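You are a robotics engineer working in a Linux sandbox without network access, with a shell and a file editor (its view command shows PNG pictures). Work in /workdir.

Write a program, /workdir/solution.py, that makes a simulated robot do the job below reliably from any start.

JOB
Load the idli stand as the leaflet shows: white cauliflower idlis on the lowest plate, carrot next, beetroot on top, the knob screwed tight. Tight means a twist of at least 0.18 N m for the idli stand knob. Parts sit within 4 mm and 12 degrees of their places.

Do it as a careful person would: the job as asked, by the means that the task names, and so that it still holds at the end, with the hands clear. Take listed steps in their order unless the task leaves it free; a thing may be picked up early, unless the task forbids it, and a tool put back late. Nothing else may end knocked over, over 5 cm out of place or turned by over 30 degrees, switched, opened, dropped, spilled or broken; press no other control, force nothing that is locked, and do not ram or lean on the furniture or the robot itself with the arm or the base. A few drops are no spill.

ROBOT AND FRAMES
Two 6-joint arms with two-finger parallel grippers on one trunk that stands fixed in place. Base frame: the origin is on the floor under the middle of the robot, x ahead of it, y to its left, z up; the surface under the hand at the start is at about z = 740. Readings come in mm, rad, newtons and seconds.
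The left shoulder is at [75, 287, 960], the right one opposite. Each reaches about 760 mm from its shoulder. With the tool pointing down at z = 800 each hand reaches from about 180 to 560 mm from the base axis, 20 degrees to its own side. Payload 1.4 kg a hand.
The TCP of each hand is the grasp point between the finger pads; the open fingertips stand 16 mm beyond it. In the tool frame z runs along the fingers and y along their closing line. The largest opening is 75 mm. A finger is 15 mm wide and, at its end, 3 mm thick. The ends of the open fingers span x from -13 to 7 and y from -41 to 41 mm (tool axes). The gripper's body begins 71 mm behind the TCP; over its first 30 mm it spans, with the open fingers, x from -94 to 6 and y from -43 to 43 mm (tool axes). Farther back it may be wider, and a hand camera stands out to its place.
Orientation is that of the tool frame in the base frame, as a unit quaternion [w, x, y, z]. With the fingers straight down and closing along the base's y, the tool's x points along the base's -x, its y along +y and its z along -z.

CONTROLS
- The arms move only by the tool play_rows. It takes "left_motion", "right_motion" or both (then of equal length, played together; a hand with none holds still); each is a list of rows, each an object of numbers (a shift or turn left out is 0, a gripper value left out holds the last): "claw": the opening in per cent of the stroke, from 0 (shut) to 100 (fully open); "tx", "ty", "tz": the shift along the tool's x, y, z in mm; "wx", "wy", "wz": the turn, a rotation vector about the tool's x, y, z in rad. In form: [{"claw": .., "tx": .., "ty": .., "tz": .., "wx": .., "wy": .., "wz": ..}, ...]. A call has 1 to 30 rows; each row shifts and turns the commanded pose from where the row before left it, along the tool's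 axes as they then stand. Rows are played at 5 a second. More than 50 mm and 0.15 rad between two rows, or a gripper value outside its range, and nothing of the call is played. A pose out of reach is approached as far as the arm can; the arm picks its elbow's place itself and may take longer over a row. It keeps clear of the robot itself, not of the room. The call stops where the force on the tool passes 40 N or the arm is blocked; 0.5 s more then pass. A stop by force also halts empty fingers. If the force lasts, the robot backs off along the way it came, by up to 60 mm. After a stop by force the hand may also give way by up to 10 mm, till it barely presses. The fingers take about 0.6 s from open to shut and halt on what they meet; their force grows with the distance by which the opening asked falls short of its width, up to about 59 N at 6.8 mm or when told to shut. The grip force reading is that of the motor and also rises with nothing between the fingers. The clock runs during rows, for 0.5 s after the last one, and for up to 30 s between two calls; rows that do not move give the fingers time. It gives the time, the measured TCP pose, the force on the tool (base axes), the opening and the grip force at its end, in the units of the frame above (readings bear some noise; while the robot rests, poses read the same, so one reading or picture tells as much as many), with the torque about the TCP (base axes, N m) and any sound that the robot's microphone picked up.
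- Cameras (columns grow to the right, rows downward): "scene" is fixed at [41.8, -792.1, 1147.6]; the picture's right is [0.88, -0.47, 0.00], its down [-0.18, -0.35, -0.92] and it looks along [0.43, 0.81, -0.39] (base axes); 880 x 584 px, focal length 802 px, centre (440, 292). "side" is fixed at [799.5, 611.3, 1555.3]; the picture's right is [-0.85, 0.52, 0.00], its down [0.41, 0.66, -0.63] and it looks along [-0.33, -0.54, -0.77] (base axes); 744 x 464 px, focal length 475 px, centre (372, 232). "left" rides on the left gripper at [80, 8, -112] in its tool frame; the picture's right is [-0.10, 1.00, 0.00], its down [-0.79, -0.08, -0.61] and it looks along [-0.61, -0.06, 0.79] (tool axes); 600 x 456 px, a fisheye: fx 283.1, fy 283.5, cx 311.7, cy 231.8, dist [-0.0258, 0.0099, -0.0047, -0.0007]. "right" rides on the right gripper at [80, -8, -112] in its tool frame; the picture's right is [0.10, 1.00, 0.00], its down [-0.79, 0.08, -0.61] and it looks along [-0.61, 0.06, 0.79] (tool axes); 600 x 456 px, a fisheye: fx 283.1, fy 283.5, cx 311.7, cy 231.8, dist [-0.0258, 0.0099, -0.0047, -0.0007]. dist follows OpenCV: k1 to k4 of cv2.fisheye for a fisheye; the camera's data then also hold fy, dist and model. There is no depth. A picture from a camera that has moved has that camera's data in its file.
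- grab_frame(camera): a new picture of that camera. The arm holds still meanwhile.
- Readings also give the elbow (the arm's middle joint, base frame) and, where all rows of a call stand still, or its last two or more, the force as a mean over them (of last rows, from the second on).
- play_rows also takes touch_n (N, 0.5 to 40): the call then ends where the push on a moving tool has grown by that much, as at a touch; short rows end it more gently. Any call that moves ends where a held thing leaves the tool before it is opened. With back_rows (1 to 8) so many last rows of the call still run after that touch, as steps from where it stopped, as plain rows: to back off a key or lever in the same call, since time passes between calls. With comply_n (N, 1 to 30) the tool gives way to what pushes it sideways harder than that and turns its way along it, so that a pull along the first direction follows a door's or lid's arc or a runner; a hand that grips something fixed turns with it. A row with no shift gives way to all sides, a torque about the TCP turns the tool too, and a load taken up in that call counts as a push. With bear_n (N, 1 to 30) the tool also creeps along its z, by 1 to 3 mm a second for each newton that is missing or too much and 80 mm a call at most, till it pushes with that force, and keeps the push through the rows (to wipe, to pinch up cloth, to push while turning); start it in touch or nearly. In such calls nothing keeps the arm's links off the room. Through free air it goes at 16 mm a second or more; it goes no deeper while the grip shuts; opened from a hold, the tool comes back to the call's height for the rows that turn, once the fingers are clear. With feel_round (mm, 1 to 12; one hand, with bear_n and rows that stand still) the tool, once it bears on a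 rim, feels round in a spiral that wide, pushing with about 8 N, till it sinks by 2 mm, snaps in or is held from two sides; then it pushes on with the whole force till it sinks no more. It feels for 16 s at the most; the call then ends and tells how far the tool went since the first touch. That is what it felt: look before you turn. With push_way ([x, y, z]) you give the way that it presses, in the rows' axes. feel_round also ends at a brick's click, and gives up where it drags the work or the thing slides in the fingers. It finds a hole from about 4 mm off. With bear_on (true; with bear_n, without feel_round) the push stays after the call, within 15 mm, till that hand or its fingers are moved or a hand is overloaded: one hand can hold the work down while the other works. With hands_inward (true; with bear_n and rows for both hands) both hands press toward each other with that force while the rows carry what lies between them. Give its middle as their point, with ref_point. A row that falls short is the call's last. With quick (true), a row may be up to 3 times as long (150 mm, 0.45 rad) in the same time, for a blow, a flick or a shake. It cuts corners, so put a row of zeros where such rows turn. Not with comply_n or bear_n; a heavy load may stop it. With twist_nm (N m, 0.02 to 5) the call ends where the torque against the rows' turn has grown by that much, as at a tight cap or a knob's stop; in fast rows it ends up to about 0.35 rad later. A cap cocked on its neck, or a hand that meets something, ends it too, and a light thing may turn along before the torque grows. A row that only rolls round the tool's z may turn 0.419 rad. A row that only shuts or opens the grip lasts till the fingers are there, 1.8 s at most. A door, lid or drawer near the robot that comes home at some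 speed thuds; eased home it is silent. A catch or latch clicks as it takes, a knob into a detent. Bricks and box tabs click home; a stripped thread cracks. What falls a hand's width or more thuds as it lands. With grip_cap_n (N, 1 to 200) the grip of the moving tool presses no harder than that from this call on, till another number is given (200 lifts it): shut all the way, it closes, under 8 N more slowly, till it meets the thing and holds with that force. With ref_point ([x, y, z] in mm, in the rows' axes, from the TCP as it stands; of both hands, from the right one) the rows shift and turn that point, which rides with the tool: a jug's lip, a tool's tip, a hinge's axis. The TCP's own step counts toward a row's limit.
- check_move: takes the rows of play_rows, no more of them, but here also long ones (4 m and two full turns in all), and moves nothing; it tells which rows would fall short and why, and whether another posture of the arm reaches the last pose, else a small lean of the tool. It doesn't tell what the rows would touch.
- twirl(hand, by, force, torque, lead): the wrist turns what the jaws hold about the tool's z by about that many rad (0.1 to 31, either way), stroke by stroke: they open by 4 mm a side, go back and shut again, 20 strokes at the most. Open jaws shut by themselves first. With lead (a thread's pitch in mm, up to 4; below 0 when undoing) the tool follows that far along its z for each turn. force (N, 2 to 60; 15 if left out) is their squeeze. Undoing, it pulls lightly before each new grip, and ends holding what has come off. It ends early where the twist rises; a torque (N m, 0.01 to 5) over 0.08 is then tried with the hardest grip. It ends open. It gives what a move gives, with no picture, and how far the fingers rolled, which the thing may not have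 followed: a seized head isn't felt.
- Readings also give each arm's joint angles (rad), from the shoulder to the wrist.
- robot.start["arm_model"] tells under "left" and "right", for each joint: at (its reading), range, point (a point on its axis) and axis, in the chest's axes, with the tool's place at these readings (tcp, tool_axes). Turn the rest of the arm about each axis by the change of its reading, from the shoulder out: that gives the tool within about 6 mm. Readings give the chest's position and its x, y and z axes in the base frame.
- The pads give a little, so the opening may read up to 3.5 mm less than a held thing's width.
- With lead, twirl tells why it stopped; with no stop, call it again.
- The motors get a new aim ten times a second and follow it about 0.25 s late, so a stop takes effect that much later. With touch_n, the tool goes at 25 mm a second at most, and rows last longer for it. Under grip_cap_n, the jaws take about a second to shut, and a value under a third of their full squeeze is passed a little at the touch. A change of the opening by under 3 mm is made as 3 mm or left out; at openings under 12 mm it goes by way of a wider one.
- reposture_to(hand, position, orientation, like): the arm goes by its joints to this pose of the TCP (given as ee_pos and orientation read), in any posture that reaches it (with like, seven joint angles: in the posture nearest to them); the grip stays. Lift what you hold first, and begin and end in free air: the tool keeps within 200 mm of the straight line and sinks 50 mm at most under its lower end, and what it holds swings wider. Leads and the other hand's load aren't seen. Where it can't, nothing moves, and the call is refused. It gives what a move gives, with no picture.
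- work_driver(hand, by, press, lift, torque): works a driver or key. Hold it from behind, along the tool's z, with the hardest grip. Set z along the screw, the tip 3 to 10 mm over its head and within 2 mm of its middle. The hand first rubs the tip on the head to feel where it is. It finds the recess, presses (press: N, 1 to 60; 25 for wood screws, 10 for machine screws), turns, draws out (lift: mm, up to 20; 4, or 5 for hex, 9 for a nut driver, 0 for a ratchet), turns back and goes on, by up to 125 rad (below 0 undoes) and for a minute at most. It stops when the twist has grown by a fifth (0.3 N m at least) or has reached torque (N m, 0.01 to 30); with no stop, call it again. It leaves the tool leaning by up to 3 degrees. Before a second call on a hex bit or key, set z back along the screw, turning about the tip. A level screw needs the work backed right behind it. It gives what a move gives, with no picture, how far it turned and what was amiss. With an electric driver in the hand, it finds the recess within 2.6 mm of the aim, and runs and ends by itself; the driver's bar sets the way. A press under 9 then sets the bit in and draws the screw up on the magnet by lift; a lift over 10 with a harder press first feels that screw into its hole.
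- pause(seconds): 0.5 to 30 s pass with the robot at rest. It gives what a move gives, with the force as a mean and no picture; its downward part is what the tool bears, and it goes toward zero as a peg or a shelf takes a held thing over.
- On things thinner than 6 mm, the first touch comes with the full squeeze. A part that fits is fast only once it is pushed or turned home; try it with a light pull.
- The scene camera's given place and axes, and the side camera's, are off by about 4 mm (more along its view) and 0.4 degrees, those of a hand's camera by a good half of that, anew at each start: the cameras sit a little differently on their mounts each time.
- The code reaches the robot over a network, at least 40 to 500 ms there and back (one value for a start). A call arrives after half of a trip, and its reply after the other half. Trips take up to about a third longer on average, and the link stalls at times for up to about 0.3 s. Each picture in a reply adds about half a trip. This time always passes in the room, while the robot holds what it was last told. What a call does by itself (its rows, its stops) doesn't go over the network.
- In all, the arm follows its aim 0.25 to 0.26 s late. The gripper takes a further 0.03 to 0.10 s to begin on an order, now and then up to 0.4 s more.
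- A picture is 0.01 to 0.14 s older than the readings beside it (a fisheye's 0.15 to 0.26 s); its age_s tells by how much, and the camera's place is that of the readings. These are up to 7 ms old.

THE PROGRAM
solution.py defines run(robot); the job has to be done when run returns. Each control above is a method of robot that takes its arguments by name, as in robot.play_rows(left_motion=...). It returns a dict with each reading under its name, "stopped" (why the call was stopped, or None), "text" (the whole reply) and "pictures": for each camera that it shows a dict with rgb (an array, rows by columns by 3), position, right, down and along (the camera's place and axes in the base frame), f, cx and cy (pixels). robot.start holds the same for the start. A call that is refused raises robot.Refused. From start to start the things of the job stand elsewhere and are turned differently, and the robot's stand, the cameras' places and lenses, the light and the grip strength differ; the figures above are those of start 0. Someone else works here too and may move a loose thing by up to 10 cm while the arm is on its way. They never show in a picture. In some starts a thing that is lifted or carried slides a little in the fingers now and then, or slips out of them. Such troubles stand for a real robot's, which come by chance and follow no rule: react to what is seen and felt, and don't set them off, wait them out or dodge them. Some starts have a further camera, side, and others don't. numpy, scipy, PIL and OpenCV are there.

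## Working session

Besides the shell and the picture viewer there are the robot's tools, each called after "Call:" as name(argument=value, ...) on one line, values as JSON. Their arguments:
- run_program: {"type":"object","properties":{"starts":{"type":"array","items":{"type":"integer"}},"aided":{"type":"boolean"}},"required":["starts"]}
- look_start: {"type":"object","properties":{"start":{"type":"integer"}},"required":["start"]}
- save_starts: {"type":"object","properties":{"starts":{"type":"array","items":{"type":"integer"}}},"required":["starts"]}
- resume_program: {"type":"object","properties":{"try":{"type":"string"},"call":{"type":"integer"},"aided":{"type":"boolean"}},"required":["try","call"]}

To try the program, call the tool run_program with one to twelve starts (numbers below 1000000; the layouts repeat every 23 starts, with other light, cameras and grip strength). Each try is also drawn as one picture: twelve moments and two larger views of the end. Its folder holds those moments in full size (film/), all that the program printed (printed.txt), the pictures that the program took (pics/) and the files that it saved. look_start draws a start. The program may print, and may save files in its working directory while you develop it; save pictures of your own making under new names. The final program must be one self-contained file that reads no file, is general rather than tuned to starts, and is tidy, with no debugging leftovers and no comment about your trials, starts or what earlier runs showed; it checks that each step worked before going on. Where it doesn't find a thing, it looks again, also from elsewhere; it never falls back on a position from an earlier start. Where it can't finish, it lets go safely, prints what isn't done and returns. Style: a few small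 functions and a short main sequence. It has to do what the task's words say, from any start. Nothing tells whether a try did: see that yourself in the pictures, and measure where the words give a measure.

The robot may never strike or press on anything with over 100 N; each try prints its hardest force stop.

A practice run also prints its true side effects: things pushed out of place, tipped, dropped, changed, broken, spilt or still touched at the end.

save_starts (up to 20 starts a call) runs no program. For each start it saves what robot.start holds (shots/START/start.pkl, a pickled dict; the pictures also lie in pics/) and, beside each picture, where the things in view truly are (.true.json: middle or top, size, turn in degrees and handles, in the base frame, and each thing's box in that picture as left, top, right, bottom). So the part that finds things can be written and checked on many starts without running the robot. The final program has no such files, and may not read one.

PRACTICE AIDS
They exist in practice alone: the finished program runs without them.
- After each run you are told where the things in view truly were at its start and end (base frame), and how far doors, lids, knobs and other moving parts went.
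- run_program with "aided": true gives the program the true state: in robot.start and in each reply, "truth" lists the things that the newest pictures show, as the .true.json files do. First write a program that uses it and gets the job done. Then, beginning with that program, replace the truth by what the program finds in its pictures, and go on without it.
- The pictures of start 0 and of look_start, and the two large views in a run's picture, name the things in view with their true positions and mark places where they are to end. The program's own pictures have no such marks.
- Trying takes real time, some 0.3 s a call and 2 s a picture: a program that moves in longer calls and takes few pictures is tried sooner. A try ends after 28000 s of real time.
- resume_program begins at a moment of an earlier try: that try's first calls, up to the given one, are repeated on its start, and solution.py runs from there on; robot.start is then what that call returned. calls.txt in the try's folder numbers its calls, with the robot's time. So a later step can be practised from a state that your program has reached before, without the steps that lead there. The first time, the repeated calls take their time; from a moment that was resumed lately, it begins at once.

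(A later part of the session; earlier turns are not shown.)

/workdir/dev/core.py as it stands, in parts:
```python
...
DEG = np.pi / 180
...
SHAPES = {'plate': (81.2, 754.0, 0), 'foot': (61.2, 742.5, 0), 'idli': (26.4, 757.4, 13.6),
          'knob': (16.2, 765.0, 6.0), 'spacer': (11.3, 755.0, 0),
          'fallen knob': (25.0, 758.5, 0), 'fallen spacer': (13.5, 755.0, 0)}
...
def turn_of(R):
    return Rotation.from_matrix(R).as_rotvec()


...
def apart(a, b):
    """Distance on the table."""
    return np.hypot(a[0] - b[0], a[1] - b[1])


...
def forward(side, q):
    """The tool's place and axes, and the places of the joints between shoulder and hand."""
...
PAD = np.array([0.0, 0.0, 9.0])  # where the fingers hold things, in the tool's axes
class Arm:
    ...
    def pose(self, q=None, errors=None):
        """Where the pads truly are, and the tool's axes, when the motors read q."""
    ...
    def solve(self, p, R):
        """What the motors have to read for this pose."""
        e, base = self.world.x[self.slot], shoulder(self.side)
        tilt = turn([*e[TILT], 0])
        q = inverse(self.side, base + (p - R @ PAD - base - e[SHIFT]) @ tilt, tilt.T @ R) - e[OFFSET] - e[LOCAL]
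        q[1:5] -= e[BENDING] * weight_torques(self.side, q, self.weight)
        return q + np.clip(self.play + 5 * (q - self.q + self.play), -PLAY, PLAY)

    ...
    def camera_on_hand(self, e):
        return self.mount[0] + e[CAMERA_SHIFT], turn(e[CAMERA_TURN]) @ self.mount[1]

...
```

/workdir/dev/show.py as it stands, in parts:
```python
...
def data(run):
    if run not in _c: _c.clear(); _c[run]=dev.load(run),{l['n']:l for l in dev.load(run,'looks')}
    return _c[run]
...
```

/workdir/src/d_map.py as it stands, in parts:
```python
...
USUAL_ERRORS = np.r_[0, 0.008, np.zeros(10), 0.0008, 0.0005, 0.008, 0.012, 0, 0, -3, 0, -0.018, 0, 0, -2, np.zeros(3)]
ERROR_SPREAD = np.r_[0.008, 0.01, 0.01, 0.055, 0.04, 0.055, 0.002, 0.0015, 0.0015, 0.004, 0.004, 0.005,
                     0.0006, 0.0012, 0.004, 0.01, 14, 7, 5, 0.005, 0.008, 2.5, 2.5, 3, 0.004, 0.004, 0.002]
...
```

```bash
cd /workdir && cat > tmp/fit47.py <<'E'
import sys; sys.path.insert(0,'/workdir/dev')
from show import *
from scipy.optimize import least_squares
np.set_printoptions(precision=1,suppress=True,linewidth=200)
def gather(run,side,upto=10**9):
    L,K=data(run); D=[]
    for n,l in K.items():
        if l['arm']!=side or n>upto: continue
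        tr=L[n]['r'].get('truth'); tr=tr['things'] if isinstance(tr,dict) else tr
        for name,kind,cc,cov,qual,seen in l['raw']:
            if qual<0.8 or seen<0.6 or kind not in ('plate','idli','spacer','foot'): continue
            c=l['t']+l['R']@cc
            T=[np.array(t['centre']) for t in tr or [] if {'foot':'stand'}.get(kind,kind) in t['name'] and (kind!='idli' or not any(w in t['name'] for w in('plate','stand','knob')))]
            if not T: continue
            t=min(T,key=lambda t:apart(t,c))
            if apart(t,c)<30 and abs(c[2]-SHAPES[kind][1])<14: D.append((n,l,np.r_[t[:2],SHAPES[kind][1]],cc,cov+0.6**2*np.eye(3),kind))
    return D
class A(Arm):
    def __init__(s,l): s.side=1 if l['arm']=='left' else -1; s.q=l['q']; s.play=l['play']; s.weight=l['weight']; s.mount=l['hand']
def cam(l,e):
    a=A(l); p,R=a.pose(errors=e); t,S=a.camera_on_hand(e); return p+R@t,R@S
def resid(D,ef):
    out=[];C={}
    for n,l,t,cc,cov,kind in D:
        if n not in C: C[n]=cam(l,ef(l))
        T,R=C[n]; out.append(np.linalg.solve(np.linalg.cholesky(cov),(t-T)@R-cc))
    return np.ravel(out)
if __name__=='__main__':
    run='/workdir/runs/'+sys.argv[1]; side=sys.argv[2]; D=gather(run,side,int(sys.argv[3]))
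    L,K=data(run)
    for n in (4,220,228,236,362): print(n,[x['r'] for x in L[:n+1] if 'chest position' in x['r']][-1]['chest position'],[x['r'] for x in L[:n+1] if 'chest position' in x['r']][-1]['chest axes'])
    B=lambda l:l['q'][2]<1.0
    mask=np.ones(27); mask[6:12]=0
    DA=[d for d in D if not B(d[1])]
    f=least_squares(lambda x:np.r_[resid(DA,lambda l:USUAL_ERRORS+x*mask*ERROR_SPREAD),x],np.zeros(27),loss='soft_l1')
    e=USUAL_ERRORS+f.x*mask*ERROR_SPREAD; print(f.x, f.cost,len(DA))
    for n,l,t,cc,cov,kind in D:
        T,R=cam(l,e)
        if B(l) or n>200: print(n,'B' if B(l) else ' ',np.round(l['q'],2).tolist(),kind,t,'seen-true',T+R@cc-t)
E
python3 tmp/fit47.py 017_start47 left 530
```

```text
4 [0.1, -0.1, 959.8] [[1.0, 0.0, 0.0], [0.0, 1.0, 0.0], [0.0, 0.0, 1.0]]
220 [0.1, -0.1, 959.8] [[1.0, 0.0, 0.0], [0.0, 1.0, 0.0], [0.0, 0.0, 1.0]]
228 [0.1, -0.1, 959.8] [[1.0, 0.0, 0.0], [0.0, 1.0, 0.0], [0.0, 0.0, 1.0]]
236 [0.1, -0.1, 959.8] [[1.0, 0.0, 0.0], [0.0, 1.0, 0.0], [0.0, 0.0, 1.0]]
362 [0.1, -0.1, 959.8] [[1.0, -0.0001, 0.0], [0.0001, 1.0, 0.0], [0.0, 0.0, 1.0]]
[-1.4 -0.5 -0.4  1.8 -0.6  0.2 -0.   0.  -0.   0.   0.   0.  -0.3  0.8 -0.3 -0.6  1.7  0.  -0.9  1.1  1.  -1.1  0.3  1.7 -0.2 -1.4 -0. ] 201.6777856462724 199
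220 B [-0.16, 1.02, 0.96, 1.1, 1.24, 1.39] plate [570. 283. 754.] seen-true [11.6 11.3 -0.5]
224 B [-0.16, 1.0, 0.81, 1.27, 1.24, 1.39] plate [570. 283. 754.] seen-true [14.5 12.6  1.4]
226   [0.11, 0.45, 1.42, 0.65, 1.64, 0.09] plate [570. 283. 754.] seen-true [ 1.1  0.4 -0. ]
226   [0.11, 0.45, 1.42, 0.65, 1.64, 0.09] spacer [538. -43. 755.] seen-true [0.8 2.7 1.8]
226   [0.11, 0.45, 1.42, 0.65, 1.64, 0.09] spacer [630.  71. 755.] seen-true [-0.2  1.1  2.2]
228 B [-0.09, 0.8, 0.96, 1.28, 1.58, 0.94] plate [470. 435. 754.] seen-true [ 6.9  7.6 -0.1]
228 B [-0.09, 0.8, 0.96, 1.28, 1.58, 0.94] plate [570. 283. 754.] seen-true [ 9.6  9.2 -0.4]
228 B [-0.09, 0.8, 0.96, 1.28, 1.58, 0.94] spacer [630.  71. 755.] seen-true [11.2 11.9  2.4]
230   [-0.09, 0.38, 1.51, 0.79, 1.57, -0.08] plate [470. 435. 754.] seen-true [0.3 0.3 0.1]
230   [-0.09, 0.38, 1.51, 0.79, 1.57, -0.08] plate [570. 283. 754.] seen-true [ 0.9 -0.1 -0. ]
230   [-0.09, 0.38, 1.51, 0.79, 1.57, -0.08] spacer [538. -43. 755.] seen-true [-0.   0.9  1.2]
230   [-0.09, 0.38, 1.51, 0.79, 1.57, -0.08] spacer [630.  71. 755.] seen-true [-1.2  0.7  2.8]
232   [-0.25, 0.5, 1.48, 0.62, 1.48, -0.24] plate [570. 283. 754.] seen-true [-0.6  0.6 -0.5]
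232   [-0.25, 0.5, 1.48, 0.62, 1.48, -0.24] spacer [630.  71. 755.] seen-true [-2.3  1.5  1.6]
234   [-0.16, 0.3, 1.64, 1.22, 1.26, 1.21] spacer [630.  71. 755.] seen-true [-0.8 -0.7  1.2]
236 B [0.39, 0.74, 0.81, 1.16, 1.42, -0.48] idli [ 513.  -291.   757.4] seen-true [19.3  3.8 -2.1]
236 B [0.39, 0.74, 0.81, 1.16, 1.42, -0.48] idli [ 438.  -217.   757.4] seen-true [17.6  7.8  0.7]
236 B [0.39, 0.74, 0.81, 1.16, 1.42, -0.48] spacer [538. -43. 755.] seen-true [14.9  9.8  2.1]
236 B [0.39, 0.74, 0.81, 1.16, 1.42, -0.48] spacer [630.  71. 755.] seen-true [11.  10.4  3.1]
238   [-0.03, 0.1, 1.68, 1.07, 1.6, -0.03] plate [470. 435. 754.] seen-true [0.8 0.3 0.8]
238   [-0.03, 0.1, 1.68, 1.07, 1.6, -0.03] plate [570. 283. 754.] seen-true [ 0.9 -0.3  0.7]
238   [-0.03, 0.1, 1.68, 1.07, 1.6, -0.03] idli [ 438.  -217.   757.4] seen-true [ 0.  -2.2 -0.9]
238   [-0.03, 0.1, 1.68, 1.07, 1.6, -0.03] idli [ 513.  -291.   757.4] seen-true [ 2.1 -6.4 -2.5]
238   [-0.03, 0.1, 1.68, 1.07, 1.6, -0.03] spacer [630.  71. 755.] seen-true [-1.5  0.3  3.2]
238   [-0.03, 0.1, 1.68, 1.07, 1.6, -0.03] spacer [538. -43. 755.] seen-true [0.1 0.2 1.6]
241 B [-0.17, 1.04, 0.94, 1.11, 1.24, 1.38] plate [570. 283. 754.] seen-true [12.  12.7 -0.6]
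245 B [-0.17, 1.03, 0.79, 1.29, 1.24, 1.38] plate [570. 283. 754.] seen-true [14.4 12.5  1.7]
247   [0.12, 0.45, 1.42, 0.65, 1.65, 0.09] plate [570. 283. 754.] seen-true [-0.2  0.1 -0.4]
247   [0.12, 0.45, 1.42, 0.65, 1.65, 0.09] spacer [630.  71. 755.] seen-true [-2.4  1.9  2.3]
247   [0.12, 0.45, 1.42, 0.65, 1.65, 0.09] spacer [538. -43. 755.] seen-true [-1.1  3.1  1.4]
249 B [-0.09, 0.79, 0.97, 1.26, 1.59, 0.95] plate [470. 435. 754.] seen-true [7.5 7.3 0.1]
249 B [-0.09, 0.79, 0.97, 1.26, 1.59, 0.95] plate [570. 283. 754.] seen-true [10.   8.8 -0.2]
249 B [-0.09, 0.79, 0.97, 1.26, 1.59, 0.95] spacer [630.  71. 755.] seen-true [10.9 11.6  3.4]
251   [-0.09, 0.37, 1.52, 0.78, 1.57, -0.08] plate [470. 435. 754.] seen-true [-0.9  1.5 -0.7]
251   [-0.09, 0.37, 1.52, 0.78, 1.57, -0.08] plate [570. 283. 754.] seen-true [ 0.1  1.2 -1. ]
251   [-0.09, 0.37, 1.52, 0.78, 1.57, -0.08] spacer [630.  71. 755.] seen-true [-2.9  3.8  3. ]
251   [-0.09, 0.37, 1.52, 0.78, 1.57, -0.08] spacer [538. -43. 755.] seen-true [-0.1  2.7  0.2]
253   [-0.25, 0.5, 1.46, 0.64, 1.49, -0.24] plate [570. 283. 754.] seen-true [-0.3  0.6 -0.5]
253   [-0.25, 0.5, 1.46, 0.64, 1.49, -0.24] spacer [630.  71. 755.] seen-true [-2.7  2.6  2. ]
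255   [-0.16, 0.3, 1.65, 1.22, 1.26, 1.21] spacer [630.  71. 755.] seen-true [-1.4  0.1  1.5]
257 B [0.39, 0.73, 0.84, 1.15, 1.42, -0.48] idli [ 438.  -217.   757.4] seen-true [16.7  6.1  0.9]
257 B [0.39, 0.73, 0.84, 1.15, 1.42, -0.48] idli [ 513.  -291.   757.4] seen-true [18.   5.5  0.2]
257 B [0.39, 0.73, 0.84, 1.15, 1.42, -0.48] spacer [538. -43. 755.] seen-true [13.8  9.2  2.2]
257 B [0.39, 0.73, 0.84, 1.15, 1.42, -0.48] spacer [630.  71. 755.] seen-true [10.6  9.3  2. ]
259   [-0.03, 0.1, 1.68, 1.07, 1.6, -0.02] plate [470. 435. 754.] seen-true [ 0.3  0.2 -0.3]
259   [-0.03, 0.1, 1.68, 1.07, 1.6, -0.02] plate [570. 283. 754.] seen-true [ 0.5 -0.5 -0.4]
259   [-0.03, 0.1, 1.68, 1.07, 1.6, -0.02] idli [ 438.  -217.   757.4] seen-true [-1.3 -1.1 -0.5]
259   [-0.03, 0.1, 1.68, 1.07, 1.6, -0.02] idli [ 513.  -291.   757.4] seen-true [ 1.8 -8.3 -3.5]
259   [-0.03, 0.1, 1.68, 1.07, 1.6, -0.02] spacer [630.  71. 755.] seen-true [-3.1  0.7  3.2]
259   [-0.03, 0.1, 1.68, 1.07, 1.6, -0.02] spacer [538. -43. 755.] seen-true [-1.1  0.8  1.1]
262 B [-0.16, 1.04, 0.94, 1.12, 1.24, 1.38] plate [570. 283. 754.] seen-true [11.4 11.7 -0.8]
269   [1.15, 0.47, 1.36, 1.18, 1.93, -1.66] idli [ 440.  -367.   757.4] seen-true [0.5 4.7 5.3]
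269   [1.15, 0.47, 1.36, 1.18, 1.93, -1.66] idli [ 439.  -292.   757.4] seen-true [ 1.  -1.2 -1.6]
269   [1.15, 0.47, 1.36, 1.18, 1.93, -1.66] idli [ 513.  -291.   757.4] seen-true [-0.3  2.4  2.2]
269   [1.15, 0.47, 1.36, 1.18, 1.93, -1.66] idli [ 438.  -217.   757.4] seen-true [-0.3  1.8  2.8]
269   [1.15, 0.47, 1.36, 1.18, 1.93, -1.66] idli [ 584.  -140.   757.4] seen-true [-0.6  1.7  1.4]
269   [1.15, 0.47, 1.36, 1.18, 1.93, -1.66] spacer [538. -43. 755.] seen-true [-0.9  0.5  2. ]
271   [1.17, 0.45, 1.44, 1.13, 1.91, -1.66] idli [ 584.  -140.   757.4] seen-true [0.1 0.6 1.7]
271   [1.17, 0.45, 1.44, 1.13, 1.91, -1.66] idli [ 438.  -217.   757.4] seen-true [-0.   0.4  2.5]
271   [1.17, 0.45, 1.44, 1.13, 1.91, -1.66] idli [ 513.  -291.   757.4] seen-true [0.1 0.4 2.1]
271   [1.17, 0.45, 1.44, 1.13, 1.91, -1.66] idli [ 439.  -292.   757.4] seen-true [ 1.1 -2.9 -1.3]
271   [1.17, 0.45, 1.44, 1.13, 1.91, -1.66] idli [ 440.  -367.   757.4] seen-true [0.9 0.2 2.4]
271   [1.17, 0.45, 1.44, 1.13, 1.91, -1.66] spacer [538. -43. 755.] seen-true [ 1.6 -0.7 -1.5]
281   [1.17, 0.47, 1.44, 1.12, 1.91, -1.66] idli [ 584.  -140.   757.4] seen-true [-1.6  0.5  1.2]
281   [1.17, 0.47, 1.44, 1.12, 1.91, -1.66] idli [ 438.  -217.   757.4] seen-true [-1.6  0.5  2.2]
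281   [1.17, 0.47, 1.44, 1.12, 1.91, -1.66] idli [ 513.  -291.   757.4] seen-true [-1.6  0.7  1.5]
281   [1.17, 0.47, 1.44, 1.12, 1.91, -1.66] idli [ 439.  -292.   757.4] seen-true [-0.5 -2.4 -1.5]
281   [1.17, 0.47, 1.44, 1.12, 1.91, -1.66] idli [ 440.  -367.   757.4] seen-true [-0.6  0.7  1.9]
281   [1.17, 0.47, 1.44, 1.12, 1.91, -1.66] spacer [538. -43. 755.] seen-true [-0.1 -0.9 -1.7]
362 B [0.46, 1.21, 0.7, 0.97, 1.17, 1.87] spacer [538. -43. 755.] seen-true [28.3 15.6 -1.8]
369   [0.62, 0.51, 1.39, 1.12, 1.18, 1.5] idli [ 439.  -292.   757.4] seen-true [ 1.4 -2.7 -2.1]
371   [0.65, 0.51, 1.46, 1.09, 1.14, 1.49] idli [ 439.  -292.   757.4] seen-true [ 2.1 -1.7 -1.7]
381   [0.65, 0.5, 1.46, 1.1, 1.14, 1.5] idli [ 439.  -292.   757.4] seen-true [ 0.8 -1.1 -1.1]
384   [-0.55, 0.88, 1.23, 1.12, 1.29, 0.98] plate [470. 435. 754.] seen-true [ 0.4  1.9 -0.6]
391   [0.69, 0.35, 1.52, 1.06, 1.25, 1.81] idli [ 439.  -292.   757.4] seen-true [ 2.2 -2.1 -2.1]
393   [0.68, 0.36, 1.57, 1.01, 1.24, 1.8] idli [ 439.  -292.   757.4] seen-true [ 1.1  0.7 -3.1]
401   [0.68, 0.37, 1.6, 0.98, 1.24, 1.79] idli [ 439.  -292.   757.4] seen-true [ 0.7 -0.8 -2. ]
505 B [0.32, 1.04, 0.96, 0.46, 1.14, -0.61] spacer [630.  71. 755.] seen-true [14.1 13.8  1.5]
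509 B [0.32, 1.03, 0.81, 0.64, 1.14, -0.62] spacer [630.  71. 755.] seen-true [16.9 13.2  4. ]
511 B [0.38, 0.74, 0.82, 1.15, 1.43, -0.48] spacer [630.  71. 755.] seen-true [11.   7.7  4.3]
513   [0.46, 0.37, 1.4, 0.83, 1.66, 0.17] spacer [630.  71. 755.] seen-true [-2.3 -0.1  3.1]
515   [0.11, 0.45, 1.43, 0.64, 1.65, 0.08] spacer [630.  71. 755.] seen-true [-2.5  1.9  2. ]
517 B [-0.09, 0.81, 0.95, 1.27, 1.59, 0.95] spacer [630.  71. 755.] seen-true [11.5 12.   0.9]
522 B [0.39, 1.09, 0.81, 0.61, 1.61, 0.03] spacer [630.  71. 755.] seen-true [18.9 14.1 -0.5]
526 B [0.39, 1.1, 0.59, 0.82, 1.6, 0.02] spacer [630.  71. 755.] seen-true [23.1 16.2  1.6]
528 B [0.38, 0.75, 0.8, 1.16, 1.43, -0.48] spacer [630.  71. 755.] seen-true [13.7  8.4  2. ]
530   [0.46, 0.38, 1.4, 0.82, 1.68, 0.16] spacer [630.  71. 755.] seen-true [-3.3  0.   2.8]
```

```bash
cd /workdir && cat > tmp/fit47b.py <<'E'
import sys; sys.path.insert(0,'/workdir/tmp')
from fit47 import *
run='/workdir/runs/017_start47'; D=gather(run,'left',530)
B=lambda l:l['q'][2]<1.0
mask=np.ones(27); mask[6:12]=0
DA=[d for d in D if not B(d[1])]; DB=[d for d in D if B(d[1])]
f=least_squares(lambda x:np.r_[resid(DA,lambda l:USUAL_ERRORS+x*mask*ERROR_SPREAD),x],np.zeros(27),loss='soft_l1')
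e=USUAL_ERRORS+f.x*mask*ERROR_SPREAD
for nm,idx in (('joints',range(6)),('mount',range(16,21)),('cam',range(21,27))):
  for form,g in (('step',lambda l:1),('lin',lambda l:(1.2-l['q'][2])/0.3)):
    idx=list(idx)
    def ef(x):
        d=np.zeros(27); d[idx]=x*np.where(ERROR_SPREAD[idx]>1,10,0.03)
        return lambda l:e+d*g(l)
    r=least_squares(lambda x:np.r_[resid(DB,ef(x)),x],np.zeros(len(idx)),loss='soft_l1')
    print(nm,form,r.cost,len(DB),r.x*np.where(ERROR_SPREAD[idx]>1,10,30))
L,K=data(run)
for n in (218,219,220,223,224,226,227,228,229,235,236):
    r=L[n]['r']; print(n,L[n]['name'],r.get('left_wrist_force'),r.get('left_wrist_torque'),r.get('left_elbow'),r.get('left_joint angles'),{k:v for k,v in r.get('pictures',{}).get('left',{}).items() if k in('age_s','position')})
E
python3 tmp/fit47b.py
```

```text
joints step 152.43603113899712 27 [ 27.1 -51.9  90.8 -36.8   6.9  19.9]
joints lin 123.72803096858671 27 [  22.  -113.3  207.7 -121.5    5.3   11.5]
mount step 176.99041561679655 27 [-10.1 -13.7   6.6  11.5  12.2]
mount lin 151.99138019826592 27 [-13.3 -10.3  -2.9   4.2  -4.8]
cam step 566.0271641434825 27 [ 19.2  11.4  10.1  41.9 -40.8  27.4]
cam lin 590.8998566873009 27 [ 17.8   3.3  10.9  28.6 -40.   14.9]
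218 play_rows [-0.3, -0.5, 0.1] [0.01, 0.03, 0.01] [47.9, 293.1, 1222.1] [-0.517, -0.127, 0.0, 1.857, 1.178, 1.518, -0.532] {}
219 play_rows [-5.3, -0.9, 0.7] [0.07, 0.03, -0.01] [301.8, 339.0, 1098.0] [-0.159, 1.021, 0.0, 0.958, 1.098, 1.244, 1.388] {}
220 grab_frame None None None None {'position': array([544.9, 244. , 966.8]), 'age_s': 0.205}
223 play_rows [0.8, 0.1, -2.3] [0.02, -0.03, -0.01] [298.8, 339.0, 1103.1] [-0.161, 1.0, 0.0, 0.813, 1.267, 1.241, 1.388] {}
224 grab_frame None None None None {'position': array([ 545.4,  245. , 1013.9]), 'age_s': 0.213}
226 grab_frame None None None None {'position': array([ 418.3,  261. , 1007.6]), 'age_s': 0.217}
227 play_rows [-4.8, 0.0, -0.7] [0.01, -0.01, 0.0] [267.9, 318.9, 1143.9] [-0.093, 0.799, 0.0, 0.958, 1.276, 1.583, 0.944] {}
228 grab_frame None None None None {'position': array([ 464.2,  241.2, 1020.3]), 'age_s': 0.229}
229 play_rows [3.9, -0.2, 0.1] [0.02, 0.06, 0.04] [175.9, 311.1, 1205.9] [-0.094, 0.375, 0.0, 1.513, 0.789, 1.569, -0.082] {}
235 play_rows [0.5, 0.9, 2.0] [-0.01, 0.01, 0.01] [244.0, 225.0, 1154.0] [0.386, 0.744, 0.0, 0.808, 1.159, 1.421, -0.482] {}
236 grab_frame None None None None {'position': array([ 453.8,  198.8, 1049.5]), 'age_s': 0.235}
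```

```bash
cd /workdir && cat >> tmp/fit47b.py <<'E'
print(e[16:21],e[:6]*1e3)
for n,l in K.items():
    if l['arm']=='left' and n<400:
        a=A(l); p,R=a.pose(errors=e); p0,R0,_=forward(1,l['q'])
        print(n,np.round(l['q'],2).tolist(),'true-read',p-R@PAD-p0,turn_of(R@R0.T)/DEG)
E
python3 tmp/fit47b.py | tail -62; ls dev tmp/*.py | tr '\n' ' '
```

```text
224 grab_frame None None None None {'position': array([ 545.4,  245. , 1013.9]), 'age_s': 0.213}
226 grab_frame None None None None {'position': array([ 418.3,  261. , 1007.6]), 'age_s': 0.217}
227 play_rows [-4.8, 0.0, -0.7] [0.01, -0.01, 0.0] [267.9, 318.9, 1143.9] [-0.093, 0.799, 0.0, 0.958, 1.276, 1.583, 0.944] {}
228 grab_frame None None None None {'position': array([ 464.2,  241.2, 1020.3]), 'age_s': 0.229}
229 play_rows [3.9, -0.2, 0.1] [0.02, 0.06, 0.04] [175.9, 311.1, 1205.9] [-0.094, 0.375, 0.0, 1.513, 0.789, 1.569, -0.082] {}
235 play_rows [0.5, 0.9, 2.0] [-0.01, 0.01, 0.01] [244.0, 225.0, 1154.0] [0.386, 0.744, 0.0, 0.808, 1.159, 1.421, -0.482] {}
236 grab_frame None None None None {'position': array([ 453.8,  198.8, 1049.5]), 'age_s': 0.235}
[23.2  0.1 -7.3  0.  -0. ] [-11.6   3.5  -4.  100.8 -24.2  13.3]
4 [0.72, 0.44, 1.25, 1.26, 1.67, 0.54] true-read [ 4.4 16.9 -8.6] [3.4 5.3 1.4]
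6 [0.32, 0.2, 1.64, 1.22, 1.38, 1.45] true-read [ 1.4  6.4 -6.5] [1.1 6.  1.2]
8 [-0.16, 0.33, 1.58, 1.25, 1.26, 1.2] true-read [ 2.6 -3.9 -1.9] [-2.   5.7  1.4]
10 [-0.02, 0.13, 1.64, 1.1, 1.58, -0.03] true-read [-2.8 -1.  -7.8] [-1.4  5.9  1.3]
12 [0.45, 0.4, 1.34, 0.86, 1.66, 0.16] true-read [  1.   12.2 -16.7] [1.7 6.1 0.8]
14 [-0.09, 0.4, 1.46, 0.82, 1.55, -0.1] true-read [ -2.4  -3.  -13. ] [-1.9  5.9  0.8]
16 [0.2, 0.16, 2.07, 0.96, 1.91, -1.19] true-read [-0.6  4.9 -4.9] [0.1 5.5 1.8]
18 [-0.65, 0.28, 1.93, 1.11, 1.36, 0.7] true-read [  8.1 -13.9   3.5] [-4.4  3.7  1.4]
69 [0.43, 0.59, 1.19, 0.96, 1.04, -1.08] true-read [  1.8  13.2 -14.9] [1.9 6.5 1.1]
73 [0.42, 0.59, 1.21, 0.94, 1.04, -1.08] true-read [ -0.1  11.8 -16. ] [1.9 6.7 0.8]
75 [0.77, 0.46, 1.48, 1.04, 0.96, -1.51] true-read [  6.8  19.8 -12.5] [4.4 5.5 1.4]
81 [0.77, 0.46, 1.49, 1.02, 0.97, -1.5] true-read [  5.9  18.2 -11.7] [4.1 5.4 1.2]
85 [0.27, 0.44, 2.13, 0.67, 1.19, 1.09] true-read [ 5.6  6.4 -0.4] [0.8 5.9 1.7]
89 [0.26, 0.44, 2.14, 0.67, 1.19, 1.09] true-read [ 4.8  4.9 -0.2] [0.7 6.  1.4]
91 [0.64, 0.48, 1.43, 1.14, 1.14, 1.49] true-read [ 9.1 13.9 -8.4] [3.3 5.6 1.4]
93 [0.64, 0.5, 1.48, 1.08, 1.14, 1.5] true-read [ 9. 14. -8.] [3.2 5.7 1.4]
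102 [0.64, 0.49, 1.46, 1.1, 1.14, 1.49] true-read [ 7.4 12.4 -8. ] [3.2 5.7 1.3]
105 [-0.27, 0.21, 2.38, 0.41, 1.16, 1.64] true-read [ 4.6 -5.6 -5.7] [-2.8  5.3  1. ]
110 [-0.27, 0.21, 2.38, 0.41, 1.15, 1.64] true-read [ 4.4 -5.5 -6.1] [-2.8  5.4  1.1]
112 [0.66, 0.34, 1.58, 1.0, 1.16, 1.79] true-read [  8.7  14.5 -13.1] [3.4 5.7 1.2]
114 [0.65, 0.34, 1.64, 0.95, 1.16, 1.78] true-read [  7.2  13.3 -12.9] [3.4 5.7 1.1]
123 [0.65, 0.35, 1.67, 0.92, 1.16, 1.78] true-read [  7.2  13.  -12.1] [3.3 5.7 1.1]
220 [-0.16, 1.02, 0.96, 1.1, 1.24, 1.39] true-read [ 2.2  0.8 -4.9] [-2.1  5.9  1.5]
224 [-0.16, 1.0, 0.81, 1.27, 1.24, 1.39] true-read [ 2.2 -0.4 -4.9] [-2.1  5.9  1.4]
226 [0.11, 0.45, 1.42, 0.65, 1.64, 0.09] true-read [ -1.2   4.7 -17.9] [-0.6  6.3  0.8]
228 [-0.09, 0.8, 0.96, 1.28, 1.58, 0.94] true-read [-1.1 -2.2 -5.3] [-1.7  5.8  1.1]
230 [-0.09, 0.38, 1.51, 0.79, 1.57, -0.08] true-read [ -2.4  -3.1 -13. ] [-1.9  5.9  0.8]
232 [-0.25, 0.5, 1.48, 0.62, 1.48, -0.24] true-read [ -1.5  -6.3 -14.8] [-2.9  5.6  0.6]
234 [-0.16, 0.3, 1.64, 1.22, 1.26, 1.21] true-read [ 2.8 -2.1 -1.8] [-2.   5.7  1.6]
236 [0.39, 0.74, 0.81, 1.16, 1.42, -0.48] true-read [  0.1  11.7 -14.4] [1.3 6.4 1.1]
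238 [-0.03, 0.1, 1.68, 1.07, 1.6, -0.03] true-read [-2.8 -2.9 -8.4] [-1.5  5.8  0.9]
241 [-0.17, 1.04, 0.94, 1.11, 1.24, 1.38] true-read [ 2.2 -2.  -4.4] [-2.1  5.8  1.2]
245 [-0.17, 1.03, 0.79, 1.29, 1.24, 1.38] true-read [ 2.4 -1.1 -4.2] [-2.1  5.8  1.3]
247 [0.12, 0.45, 1.42, 0.65, 1.65, 0.09] true-read [ -1.2   4.8 -17.8] [-0.6  6.3  0.8]
249 [-0.09, 0.79, 0.97, 1.26, 1.59, 0.95] true-read [-1.2 -2.1 -5.5] [-1.6  5.8  1.1]
251 [-0.09, 0.37, 1.52, 0.78, 1.57, -0.08] true-read [ -2.5  -1.8 -13.2] [-1.9  5.9  0.9]
253 [-0.25, 0.5, 1.46, 0.64, 1.49, -0.24] true-read [ -1.5  -6.4 -14.7] [-2.9  5.6  0.6]
255 [-0.16, 0.3, 1.65, 1.22, 1.26, 1.21] true-read [ 2.8 -2.2 -1.8] [-2.   5.7  1.6]
257 [0.39, 0.73, 0.84, 1.15, 1.42, -0.48] true-read [  0.   11.7 -14.3] [1.3 6.4 1.1]
259 [-0.03, 0.1, 1.68, 1.07, 1.6, -0.02] true-read [-2.8 -2.9 -8.3] [-1.5  5.8  0.9]
262 [-0.16, 1.04, 0.94, 1.12, 1.24, 1.38] true-read [ 2.3 -1.9 -4.4] [-2.1  5.9  1.2]
266 [-0.18, 1.07, 0.91, 1.1, 1.26, 1.38] true-read [ 1.8 -2.4 -5.2] [-2.3  5.9  1.2]
269 [1.15, 0.47, 1.36, 1.18, 1.93, -1.66] true-read [ 14.9  23.2 -15.5] [5.4 3.4 1.5]
271 [1.17, 0.45, 1.44, 1.13, 1.91, -1.66] true-read [ 15.4  23.7 -15. ] [5.5 3.3 1.5]
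281 [1.17, 0.47, 1.44, 1.12, 1.91, -1.66] true-read [ 13.7  22.4 -14.7] [5.4 3.3 1.3]
362 [0.46, 1.21, 0.7, 0.97, 1.17, 1.87] true-read [  7.7  15.1 -14.7] [2.2 6.3 1.2]
367 [0.44, 1.23, 0.68, 0.96, 1.2, 1.87] true-read [  5.1  12.1 -14.8] [1.9 6.4 1. ]
369 [0.62, 0.51, 1.39, 1.12, 1.18, 1.5] true-read [ 8.4 14.  -9.3] [3.2 5.7 1.5]
371 [0.65, 0.51, 1.46, 1.09, 1.14, 1.49] true-read [ 9.3 14.2 -8.2] [3.4 5.6 1.6]
381 [0.65, 0.5, 1.46, 1.1, 1.14, 1.5] true-read [ 7.6 12.7 -8.2] [3.4 5.6 1.3]
384 [-0.55, 0.88, 1.23, 1.12, 1.29, 0.98] true-read [  5.9 -11.    0.9] [-4.2  4.4  1.5]
389 [-0.54, 0.9, 1.23, 1.1, 1.3, 0.99] true-read [ 5.  -8.8  0.8] [-4.2  4.4  1.7]
391 [0.69, 0.35, 1.52, 1.06, 1.25, 1.81] true-read [  8.2  15.4 -13. ] [3.5 5.6 1.3]
393 [0.68, 0.36, 1.57, 1.01, 1.24, 1.8] true-read [  6.7  14.2 -13. ] [3.6 5.6 1.1]
tmp/ba.py tmp/ba2.py tmp/ba3.py tmp/ba4.py tmp/bare.py tmp/calls.py tmp/core_v1.py tmp/crop.py tmp/cuperr.py tmp/dbg.py tmp/dbg2.py tmp/dbg3.py tmp/dump.py tmp/e1.py tmp/edit.py tmp/feas.py tmp/fit47.py tmp/fit47b.py tmp/hovers.py tmp/knobset.py tmp/laid.py tmp/maperr.py tmp/maps.py tmp/moved.py tmp/q47.py tmp/rebare.py tmp/relook.py tmp/s1.py tmp/s2.py tmp/s3.py tmp/sites.py tmp/slips.py tmp/sol009.py tmp/sol010.py tmp/sol011.py tmp/t.py tmp/t_crop.py tmp/t_cup.py tmp/t_cup2.py tmp/t_held.py tmp/t_hov.py tmp/t_knob.py tmp/t_lie.py tmp/t_lie2.py tmp/t_lie3.py tmp/vis_stand.py tmp/wrist.py  dev: __pycache__ an1.py an2.py an3.py ba1.py ba2.py build.py core.py dev.py fake.py geo.py kin.py lay.py lg.sh lib0.py plot.py pnp0.py pp.py replay.py sheet.py show.py t_cal.py t_ekf.py t_kin.py t_vis.py vis.py 
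```

```bash
cd /workdir && ls runs | tr '\n' ' '; cat > tmp/fitall.py <<'E'
import sys,glob,pickle; sys.path.insert(0,'/workdir/tmp')
from fit47 import *
mask=np.ones(27); mask[6:12]=0
for run in sys.argv[1:]:
  for side in ('left','right'):
    try: D=gather(run,side)
    except Exception as ex: print(run,ex); continue
    B=lambda l:l['q'][2]<1.15
    DA=[d for d in D if not B(d[1]) and d[1]['weight']<1][:260]; DB=[d for d in D if B(d[1])]
    if len(DA)<40: continue
    f=least_squares(lambda x:np.r_[resid(DA,lambda l:USUAL_ERRORS+x*mask*ERROR_SPREAD),x],np.zeros(27),loss='soft_l1',max_nfev=12)
    e=USUAL_ERRORS+f.x*mask*ERROR_SPREAD
    rows={}
    for n,l,t,cc,cov,kind in DB:
        T,R=cam(l,e)
        if np.linalg.norm(cc)<330: rows.setdefault(n,[l['q'],[]])[1].append(T+R@cc-t)
    rows=sorted(((q[2],q[0],np.median(v,0)) for q,v in rows.values()),key=lambda r:r[0])
    print(run[-11:],side[0],'cost/n %.2f'%(f.cost/len(DA)),'shift',e[16:19],'off',e[[0,3,4]]*1e3,'|',' '.join('%.2f/%.1f(%.0f,%.0f,%.0f)'%(a,b,*v) for a,b,v in rows[::max(1,len(rows)//5)]),flush=True)
E
(python3 tmp/fitall.py /workdir/runs/017_* > tmp/fa1.txt &  python3 tmp/fitall.py /workdir/runs/016_* > tmp/fa2.txt; wait); cat tmp/fa1.txt tmp/fa2.txt
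```

```text
003_start0 004_start0 004_start1 004_start2 005_start0 006_start0 007_start0 007_start20 008_start0 008_start1 009_start0 010_start0 011_start0 012_start0 013_start0 013_start1 013_start10 013_start11 013_start2 013_start3 013_start4 013_start5 013_start6 013_start7 013_start8 013_start9 014_start12 014_start13 014_start14 014_start15 014_start16 014_start17 014_start18 014_start19 014_start20 014_start21 014_start22 014_start4 015_start12 015_start16 015_start19 016_start16 016_start18 016_start28 016_start30 016_start34 016_start38 016_start4 016_start40 016_start43 016_start900 016_start907 016_start916 017_start16 017_start18 017_start46 017_start47 017_start48 017_start49 017_start52 017_start54 017_start55 017_start56 017_start58 017_start59 017_start16 l cost/n 0.67 shift [ 4.1 -2.1 -3. ] off [ 8.4 10.8 31. ] | 0.94/0.8(1,0,1) 0.96/0.8(1,0,2) 1.14/-0.4(-1,2,0)
017_start16 r cost/n 0.87 shift [10.8 -0.9 -4.4] off [ 1.6 39.7 10.8] | 1.04/0.3(1,1,0) 1.05/0.3(0,1,1) 1.09/0.8(-1,-0,0) 1.09/0.8(-3,-1,2) 1.11/0.7(-1,-1,-0) 1.15/0.7(0,-0,2)
017_start18 l cost/n 1.12 shift [14.4  0.1 -1.1] off [ 1.1 51.9 -4.4] | 0.89/-0.2(2,0,0) 0.89/-0.2(1,-1,1) 0.92/0.9(-0,-1,-0) 0.92/0.9(0,-2,-1) 1.02/1.1(0,1,-1) 1.03/1.1(1,0,0) 1.07/0.6(-1,2,-1) 1.09/0.6(-1,4,-1) 1.11/0.9(-0,-1,-3)
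017_start18 r cost/n 0.79 shift [-17.1   1.3  -0.5] off [  2.1 -83.6   6.4] | 0.88/-0.1(-2,-2,2) 0.89/-0.1(-2,-2,3) 0.98/1.0(-4,-2,5) 1.05/-0.2(2,-1,-1) 1.05/-0.2(1,-2,-0) 1.06/1.0(-2,-3,3)
017_start46 l cost/n 0.84 shift [15.1 -2.3 -3.8] off [ 3.5 46.4 14.4] | 0.97/1.1(-1,0,3) 0.99/1.0(-1,2,2) 0.99/1.1(1,1,-1) 0.99/1.0(1,2,2) 1.05/1.0(0,-0,2) 1.07/1.1(1,2,0)
017_start46 r cost/n 0.91 shift [ 9.  -6.  -1.2] off [  0.6  26.1 -16.6] | 1.02/0.4(-0,-2,-1)
017_start47 l cost/n 0.94 shift [23.6  0.3 -6. ] off [-11.3 101.2 -24.2] | 0.59/0.4(23,16,3) 0.68/0.4(22,14,1) 0.81/0.4(18,12,3) 0.83/0.4(19,13,1) 0.88/0.4(17,12,1) 0.96/-0.1(10,9,0)
017_start47 r cost/n 0.72 shift [-9.3 -2.2 -1.7] off [  1.8 -34.4  10. ] | 0.90/0.1(-0,-1,1) 0.92/0.1(-0,1,1) 0.93/0.7(-3,1,1) 0.94/0.7(-1,0,1) 1.09/0.3(-0,-0,-0) 1.10/0.3(0,-1,1) 1.14/0.3(-1,-2,1) 1.15/0.3(0,0,1)
017_start48 l cost/n 0.85 shift [ 1.3 -1.7 -0.7] off [  4.8 -11.4   8.7] | 0.78/-0.1(0,-0,-0) 1.07/0.5(0,-2,-0) 1.10/0.4(1,-2,-0) 1.11/0.8(-3,2,-2) 1.11/0.8(-2,2,-0) 1.12/-0.3(1,0,1)
017_start48 r cost/n 1.06 shift [-2.5  0.  -1. ] off [ 10.2 -20.1  32.6] | 0.68/0.6(0,4,5) 0.76/-0.2(2,-1,3) 0.87/-0.4(0,2,2) 1.04/-0.3(2,-2,3) 1.07/0.7(-1,0,4)
017_start49 l cost/n 0.57 shift [-11.9   0.4   1.1] off [ -6.2 -59.5 -25.1] | 1.02/0.1(1,-0,-1) 1.12/0.9(-1,-0,0) 1.14/0.9(-0,0,-0)
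017_start49 r cost/n 1.00 shift [ 3.8 -2.7 -2.1] off [ -5.1  18.7 -20.6] | 0.82/1.0(1,-1,-2) 0.82/1.0(1,1,2) 1.00/0.4(0,0,-1) 1.07/0.3(0,-0,-1)
017_start52 l cost/n 1.10 shift [11.8  4.4 -5.2] off [ -7.1  49.  -38.6] | 1.02/0.9(1,1,-1) 1.02/-0.2(-0,0,1) 1.04/-0.2(1,-2,-0)
017_start52 r cost/n 0.85 shift [-14.6  -3.8  -3.1] off [ -0.2 -58.8 -11.7] | 0.84/0.0(-0,-0,2) 0.84/0.0(-0,-0,1)
017_start54 l cost/n 0.78 shift [-1.6 -3.   1.5] off [  4.7 -14.   17.5] | 0.79/0.9(2,1,-4) 1.03/0.3(0,1,0) 1.03/0.3(0,0,1)
017_start54 r cost/n 0.70 shift [ 0.7 -2.3 -1. ] off [ 4.3 -3.7 15.1] | 0.56/0.4(-1,-1,1) 0.92/0.1(5,-0,2) 0.95/-0.0(2,-0,1) 1.03/0.8(1,0,0) 1.07/0.8(1,-1,0)
017_start55 l cost/n 0.67 shift [ 0.3  1.8 -3.7] off [2.3 3.  7.8] | 
017_start55 r cost/n 1.05 shift [16.2 -6.2 -5.7] off [  1.3  64.2 -14.9] | 0.93/0.7(-1,0,2) 0.94/0.7(1,-2,-0) 0.99/0.3(1,-0,0) 1.04/0.6(-1,0,-1)
017_start56 l cost/n 0.88 shift [11.5  4.1 -0.8] off [  1.5  42.7 -12.3] | 0.64/-0.1(4,-0,1) 0.67/-0.1(2,-0,0) 0.70/-0.1(2,-1,0) 1.00/-0.2(-0,-0,0) 1.01/-0.2(-1,0,0) 1.02/-0.2(-0,1,0)
017_start56 r cost/n 0.91 shift [24.1 -3.  -6.1] off [ 1.5 85.2  4. ] | 0.69/0.4(13,-1,3) 0.71/0.4(12,-1,3) 0.84/-0.1(14,-2,2) 0.87/-0.1(11,-1,2) 0.97/0.9(-1,2,3) 1.13/-0.3(5,-3,3)
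017_start58 l cost/n 0.90 shift [15.9  0.9 -2.5] off [  2.6  52.9 -10.3] | 0.73/0.4(4,-1,2) 0.83/-0.1(4,1,1) 0.84/-0.1(5,0,1) 1.02/0.7(-0,0,-1) 1.02/0.7(-0,-1,0)
017_start58 r cost/n 0.96 shift [ 6.3  2.2 -2. ] off [12.2 22.8 31.8] | 0.77/-0.2(-0,-2,2) 0.86/-0.3(0,-1,0) 0.97/-0.2(0,-2,2) 1.00/-0.5(-1,-1,1) 1.03/-0.3(0,-1,2) 1.06/0.1(0,-2,0)
017_start59 l cost/n 0.67 shift [ 2.6  1.6 -3.6] off [ 2.6 22.   5.4] | 0.97/-0.2(0,-1,-1) 1.10/-0.5(-0,2,1) 1.10/-0.5(-0,0,-0)
017_start59 r cost/n 0.97 shift [ 7.3 -4.2 -4.2] off [ 2.9 15.6 -0. ] | 0.80/0.7(-0,-1,-1) 0.83/0.7(-0,-1,-1) 0.92/0.5(0,0,1) 0.93/0.5(2,-0,0) 0.95/-0.0(-0,-2,3) 0.97/-0.0(0,-2,2)
016_start16 l cost/n 0.74 shift [ 4.5 -2.5 -0.2] off [ 8.8  4.6 31.9] | 0.72/1.0(-1,-1,0) 0.92/1.0(1,0,-0) 0.94/1.0(-0,-1,1) 0.98/0.8(0,1,-0) 0.98/0.8(0,0,1) 1.03/0.3(-0,-1,2) 1.04/0.3(1,-0,-1) 1.06/1.1(0,1,0)
016_start16 r cost/n 0.84 shift [10.7 -1.1 -4.8] off [ 3.4 40.9 11.2] | 0.78/1.1(-1,1,-3) 1.09/0.3(-1,1,0) 1.09/0.8(-2,0,-0) 1.10/0.8(-2,0,2) 1.12/0.3(-0,1,0) 1.13/0.7(-1,0,0) 1.13/0.7(-1,0,1)
016_start18 l cost/n 0.63 shift [14.  1. -2.] off [ 2.2 55.1 -6. ] | 1.13/0.7(-1,0,1) 1.13/0.7(-0,1,3)
016_start18 r cost/n 0.44 shift [-15.8   2.8  -6.3] off [ -1.2 -63.9   6.7] | 
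016_start28 l cost/n 0.65 shift [ 5.7 -4.  -3.5] off [ 8.1 27.9 44.4] | 0.93/-0.1(1,2,-0) 1.07/-0.4(-0,2,0)
016_start28 r cost/n 0.89 shift [ 2.6  1.6 -3.1] off [ 2.5  2.7 12.1] | 0.93/-0.2(-0,-0,0) 0.93/-0.2(0,-1,-0) 0.96/0.5(-0,0,2) 1.06/1.2(-1,1,-2) 1.07/0.6(2,-0,1) 1.10/0.6(2,-1,0) 1.11/0.0(1,-1,-1) 1.11/0.0(0,0,-0)
016_start30 l cost/n 0.70 shift [-5.3  6.5 -4.8] off [ -1.9 -20.6 -25. ] | 0.96/0.1(-1,-0,-1)
016_start30 r cost/n 0.85 shift [ 2.   1.5 -4.9] off [ 6.4 10.3 26.2] | 0.93/0.4(-2,-2,1)
016_start34 l cost/n 0.98 shift [ 5.  -2.  -2.8] off [ -7.2  25.9 -23.4] | 1.05/0.9(-1,1,-1) 1.06/0.9(-1,1,1)
016_start34 r cost/n 0.77 shift [-10.5  -2.1   0.5] off [ -1.7 -57.8 -12.5] | 0.91/-0.3(1,-1,-1) 0.93/-0.3(-2,0,-2) 1.14/-0.1(1,-1,0) 1.15/-0.1(1,-1,2)
016_start38 l cost/n 0.52 shift [-3.2 -3.1 -2.3] off [  5.8 -17.5  17.6] | 0.91/0.6(1,0,1) 0.91/0.6(1,1,1) 1.03/1.1(1,1,1) 1.04/1.1(1,-0,2)
016_start38 r cost/n 0.82 shift [21.1 -6.4 -4.8] off [ 5.2 84.9  1.1] | 0.88/-0.1(10,-5,1) 0.99/0.9(-1,0,-2) 1.02/0.9(1,-1,-1) 1.14/-0.3(4,-3,-0)
/016_start4 l cost/n 1.07 shift [ 6.   3.8 -3.4] off [ -4.6  25.9 -25.1] | 0.68/0.2(1,0,-1) 0.71/0.2(1,-0,1) 0.72/-0.1(1,-2,2) 0.75/-0.1(2,-0,1) 1.05/0.3(1,0,3)
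/016_start4 r cost/n 1.02 shift [-6.6  1.6 -0.6] off [ 11.  -39.4  38.2] | 0.86/0.1(1,-1,2) 0.88/0.1(1,-0,1) 1.12/-0.3(0,1,1) 1.13/-0.3(-1,-1,0)
016_start40 l cost/n 0.74 shift [ 5.8  0.4 -1.9] off [ -4.7  16.1 -22.8] | 0.84/0.1(0,0,-1) 0.85/0.8(2,0,-1) 0.86/0.8(0,-2,0) 0.97/0.5(0,-0,0)
016_start40 r cost/n 1.05 shift [-1.3 -1.6 -1.8] off [ 0.8 -4.9 -2.5] | 0.79/0.3(1,1,-3) 0.85/-0.3(1,1,-0) 0.89/-0.3(-0,-1,-1) 0.96/0.1(1,-1,-1) 1.03/1.1(-1,0,0) 1.04/1.1(-0,0,0) 1.04/0.2(-0,-0,-0) 1.05/0.2(0,1,-0)
016_start43 l cost/n 0.67 shift [-7.7  0.1  1.7] off [  2.5 -41.7   6.7] | 1.04/0.2(-1,0,-1)
016_start43 r cost/n 0.71 shift [ 6.4  1.  -6. ] off [ 4.7 19.4 14.2] | 0.73/-0.2(2,-1,2) 0.91/-0.0(-1,-1,-1) 1.02/0.8(-1,-1,-0) 1.04/-0.2(-0,-1,0) 1.09/0.6(-1,-0,-1) 1.11/-0.1(0,1,0)
16_start900 l cost/n 0.82 shift [-12.4   0.5   0.4] off [ -7.9 -55.7 -26.6] | 0.62/-0.1(0,-1,3) 0.74/0.4(1,0,0) 0.78/0.4(-0,-1,0) 0.96/0.7(-1,0,2) 0.96/-0.2(0,2,1) 0.97/1.2(-0,1,-0) 0.98/1.2(-1,1,1) 1.05/0.5(0,0,0) 1.09/0.8(1,1,0)
16_start900 r cost/n 0.90 shift [ 3.3 -2.8 -5.3] off [ -4.3  16.4 -19.3] | 0.95/0.4(-1,0,0) 0.96/0.4(-2,-1,-0) 1.03/0.5(-1,-1,2) 1.07/0.3(-0,-1,-0) 1.08/-0.2(1,-3,2)
16_start907 l cost/n 0.84 shift [10.6  4.3 -4.3] off [  2.7  42.4 -11.9] | 1.00/0.9(0,1,2) 1.03/-0.1(-0,-2,-0) 1.04/-0.1(1,-0,-1) 1.10/0.3(0,-1,-1) 1.10/0.3(1,-1,-0) 1.14/1.1(1,0,2)
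16_start907 r cost/n 0.81 shift [22.1 -1.9 -6.4] off [ 0.6 88.9  6.4] | 0.68/0.4(12,-1,1) 0.84/0.1(11,-3,-3) 0.85/-0.1(11,-2,1) 1.04/0.7(0,-0,-1) 1.06/-0.1(10,-1,1) 1.13/-0.2(3,-2,0)
16_start916 l cost/n 0.92 shift [-14.   -1.2  -0.5] off [  1.3 -49.    5.5] | 
16_start916 r cost/n 1.00 shift [12.3 -0.4 -4.2] off [-13.9  46.5 -38.1] | 
```

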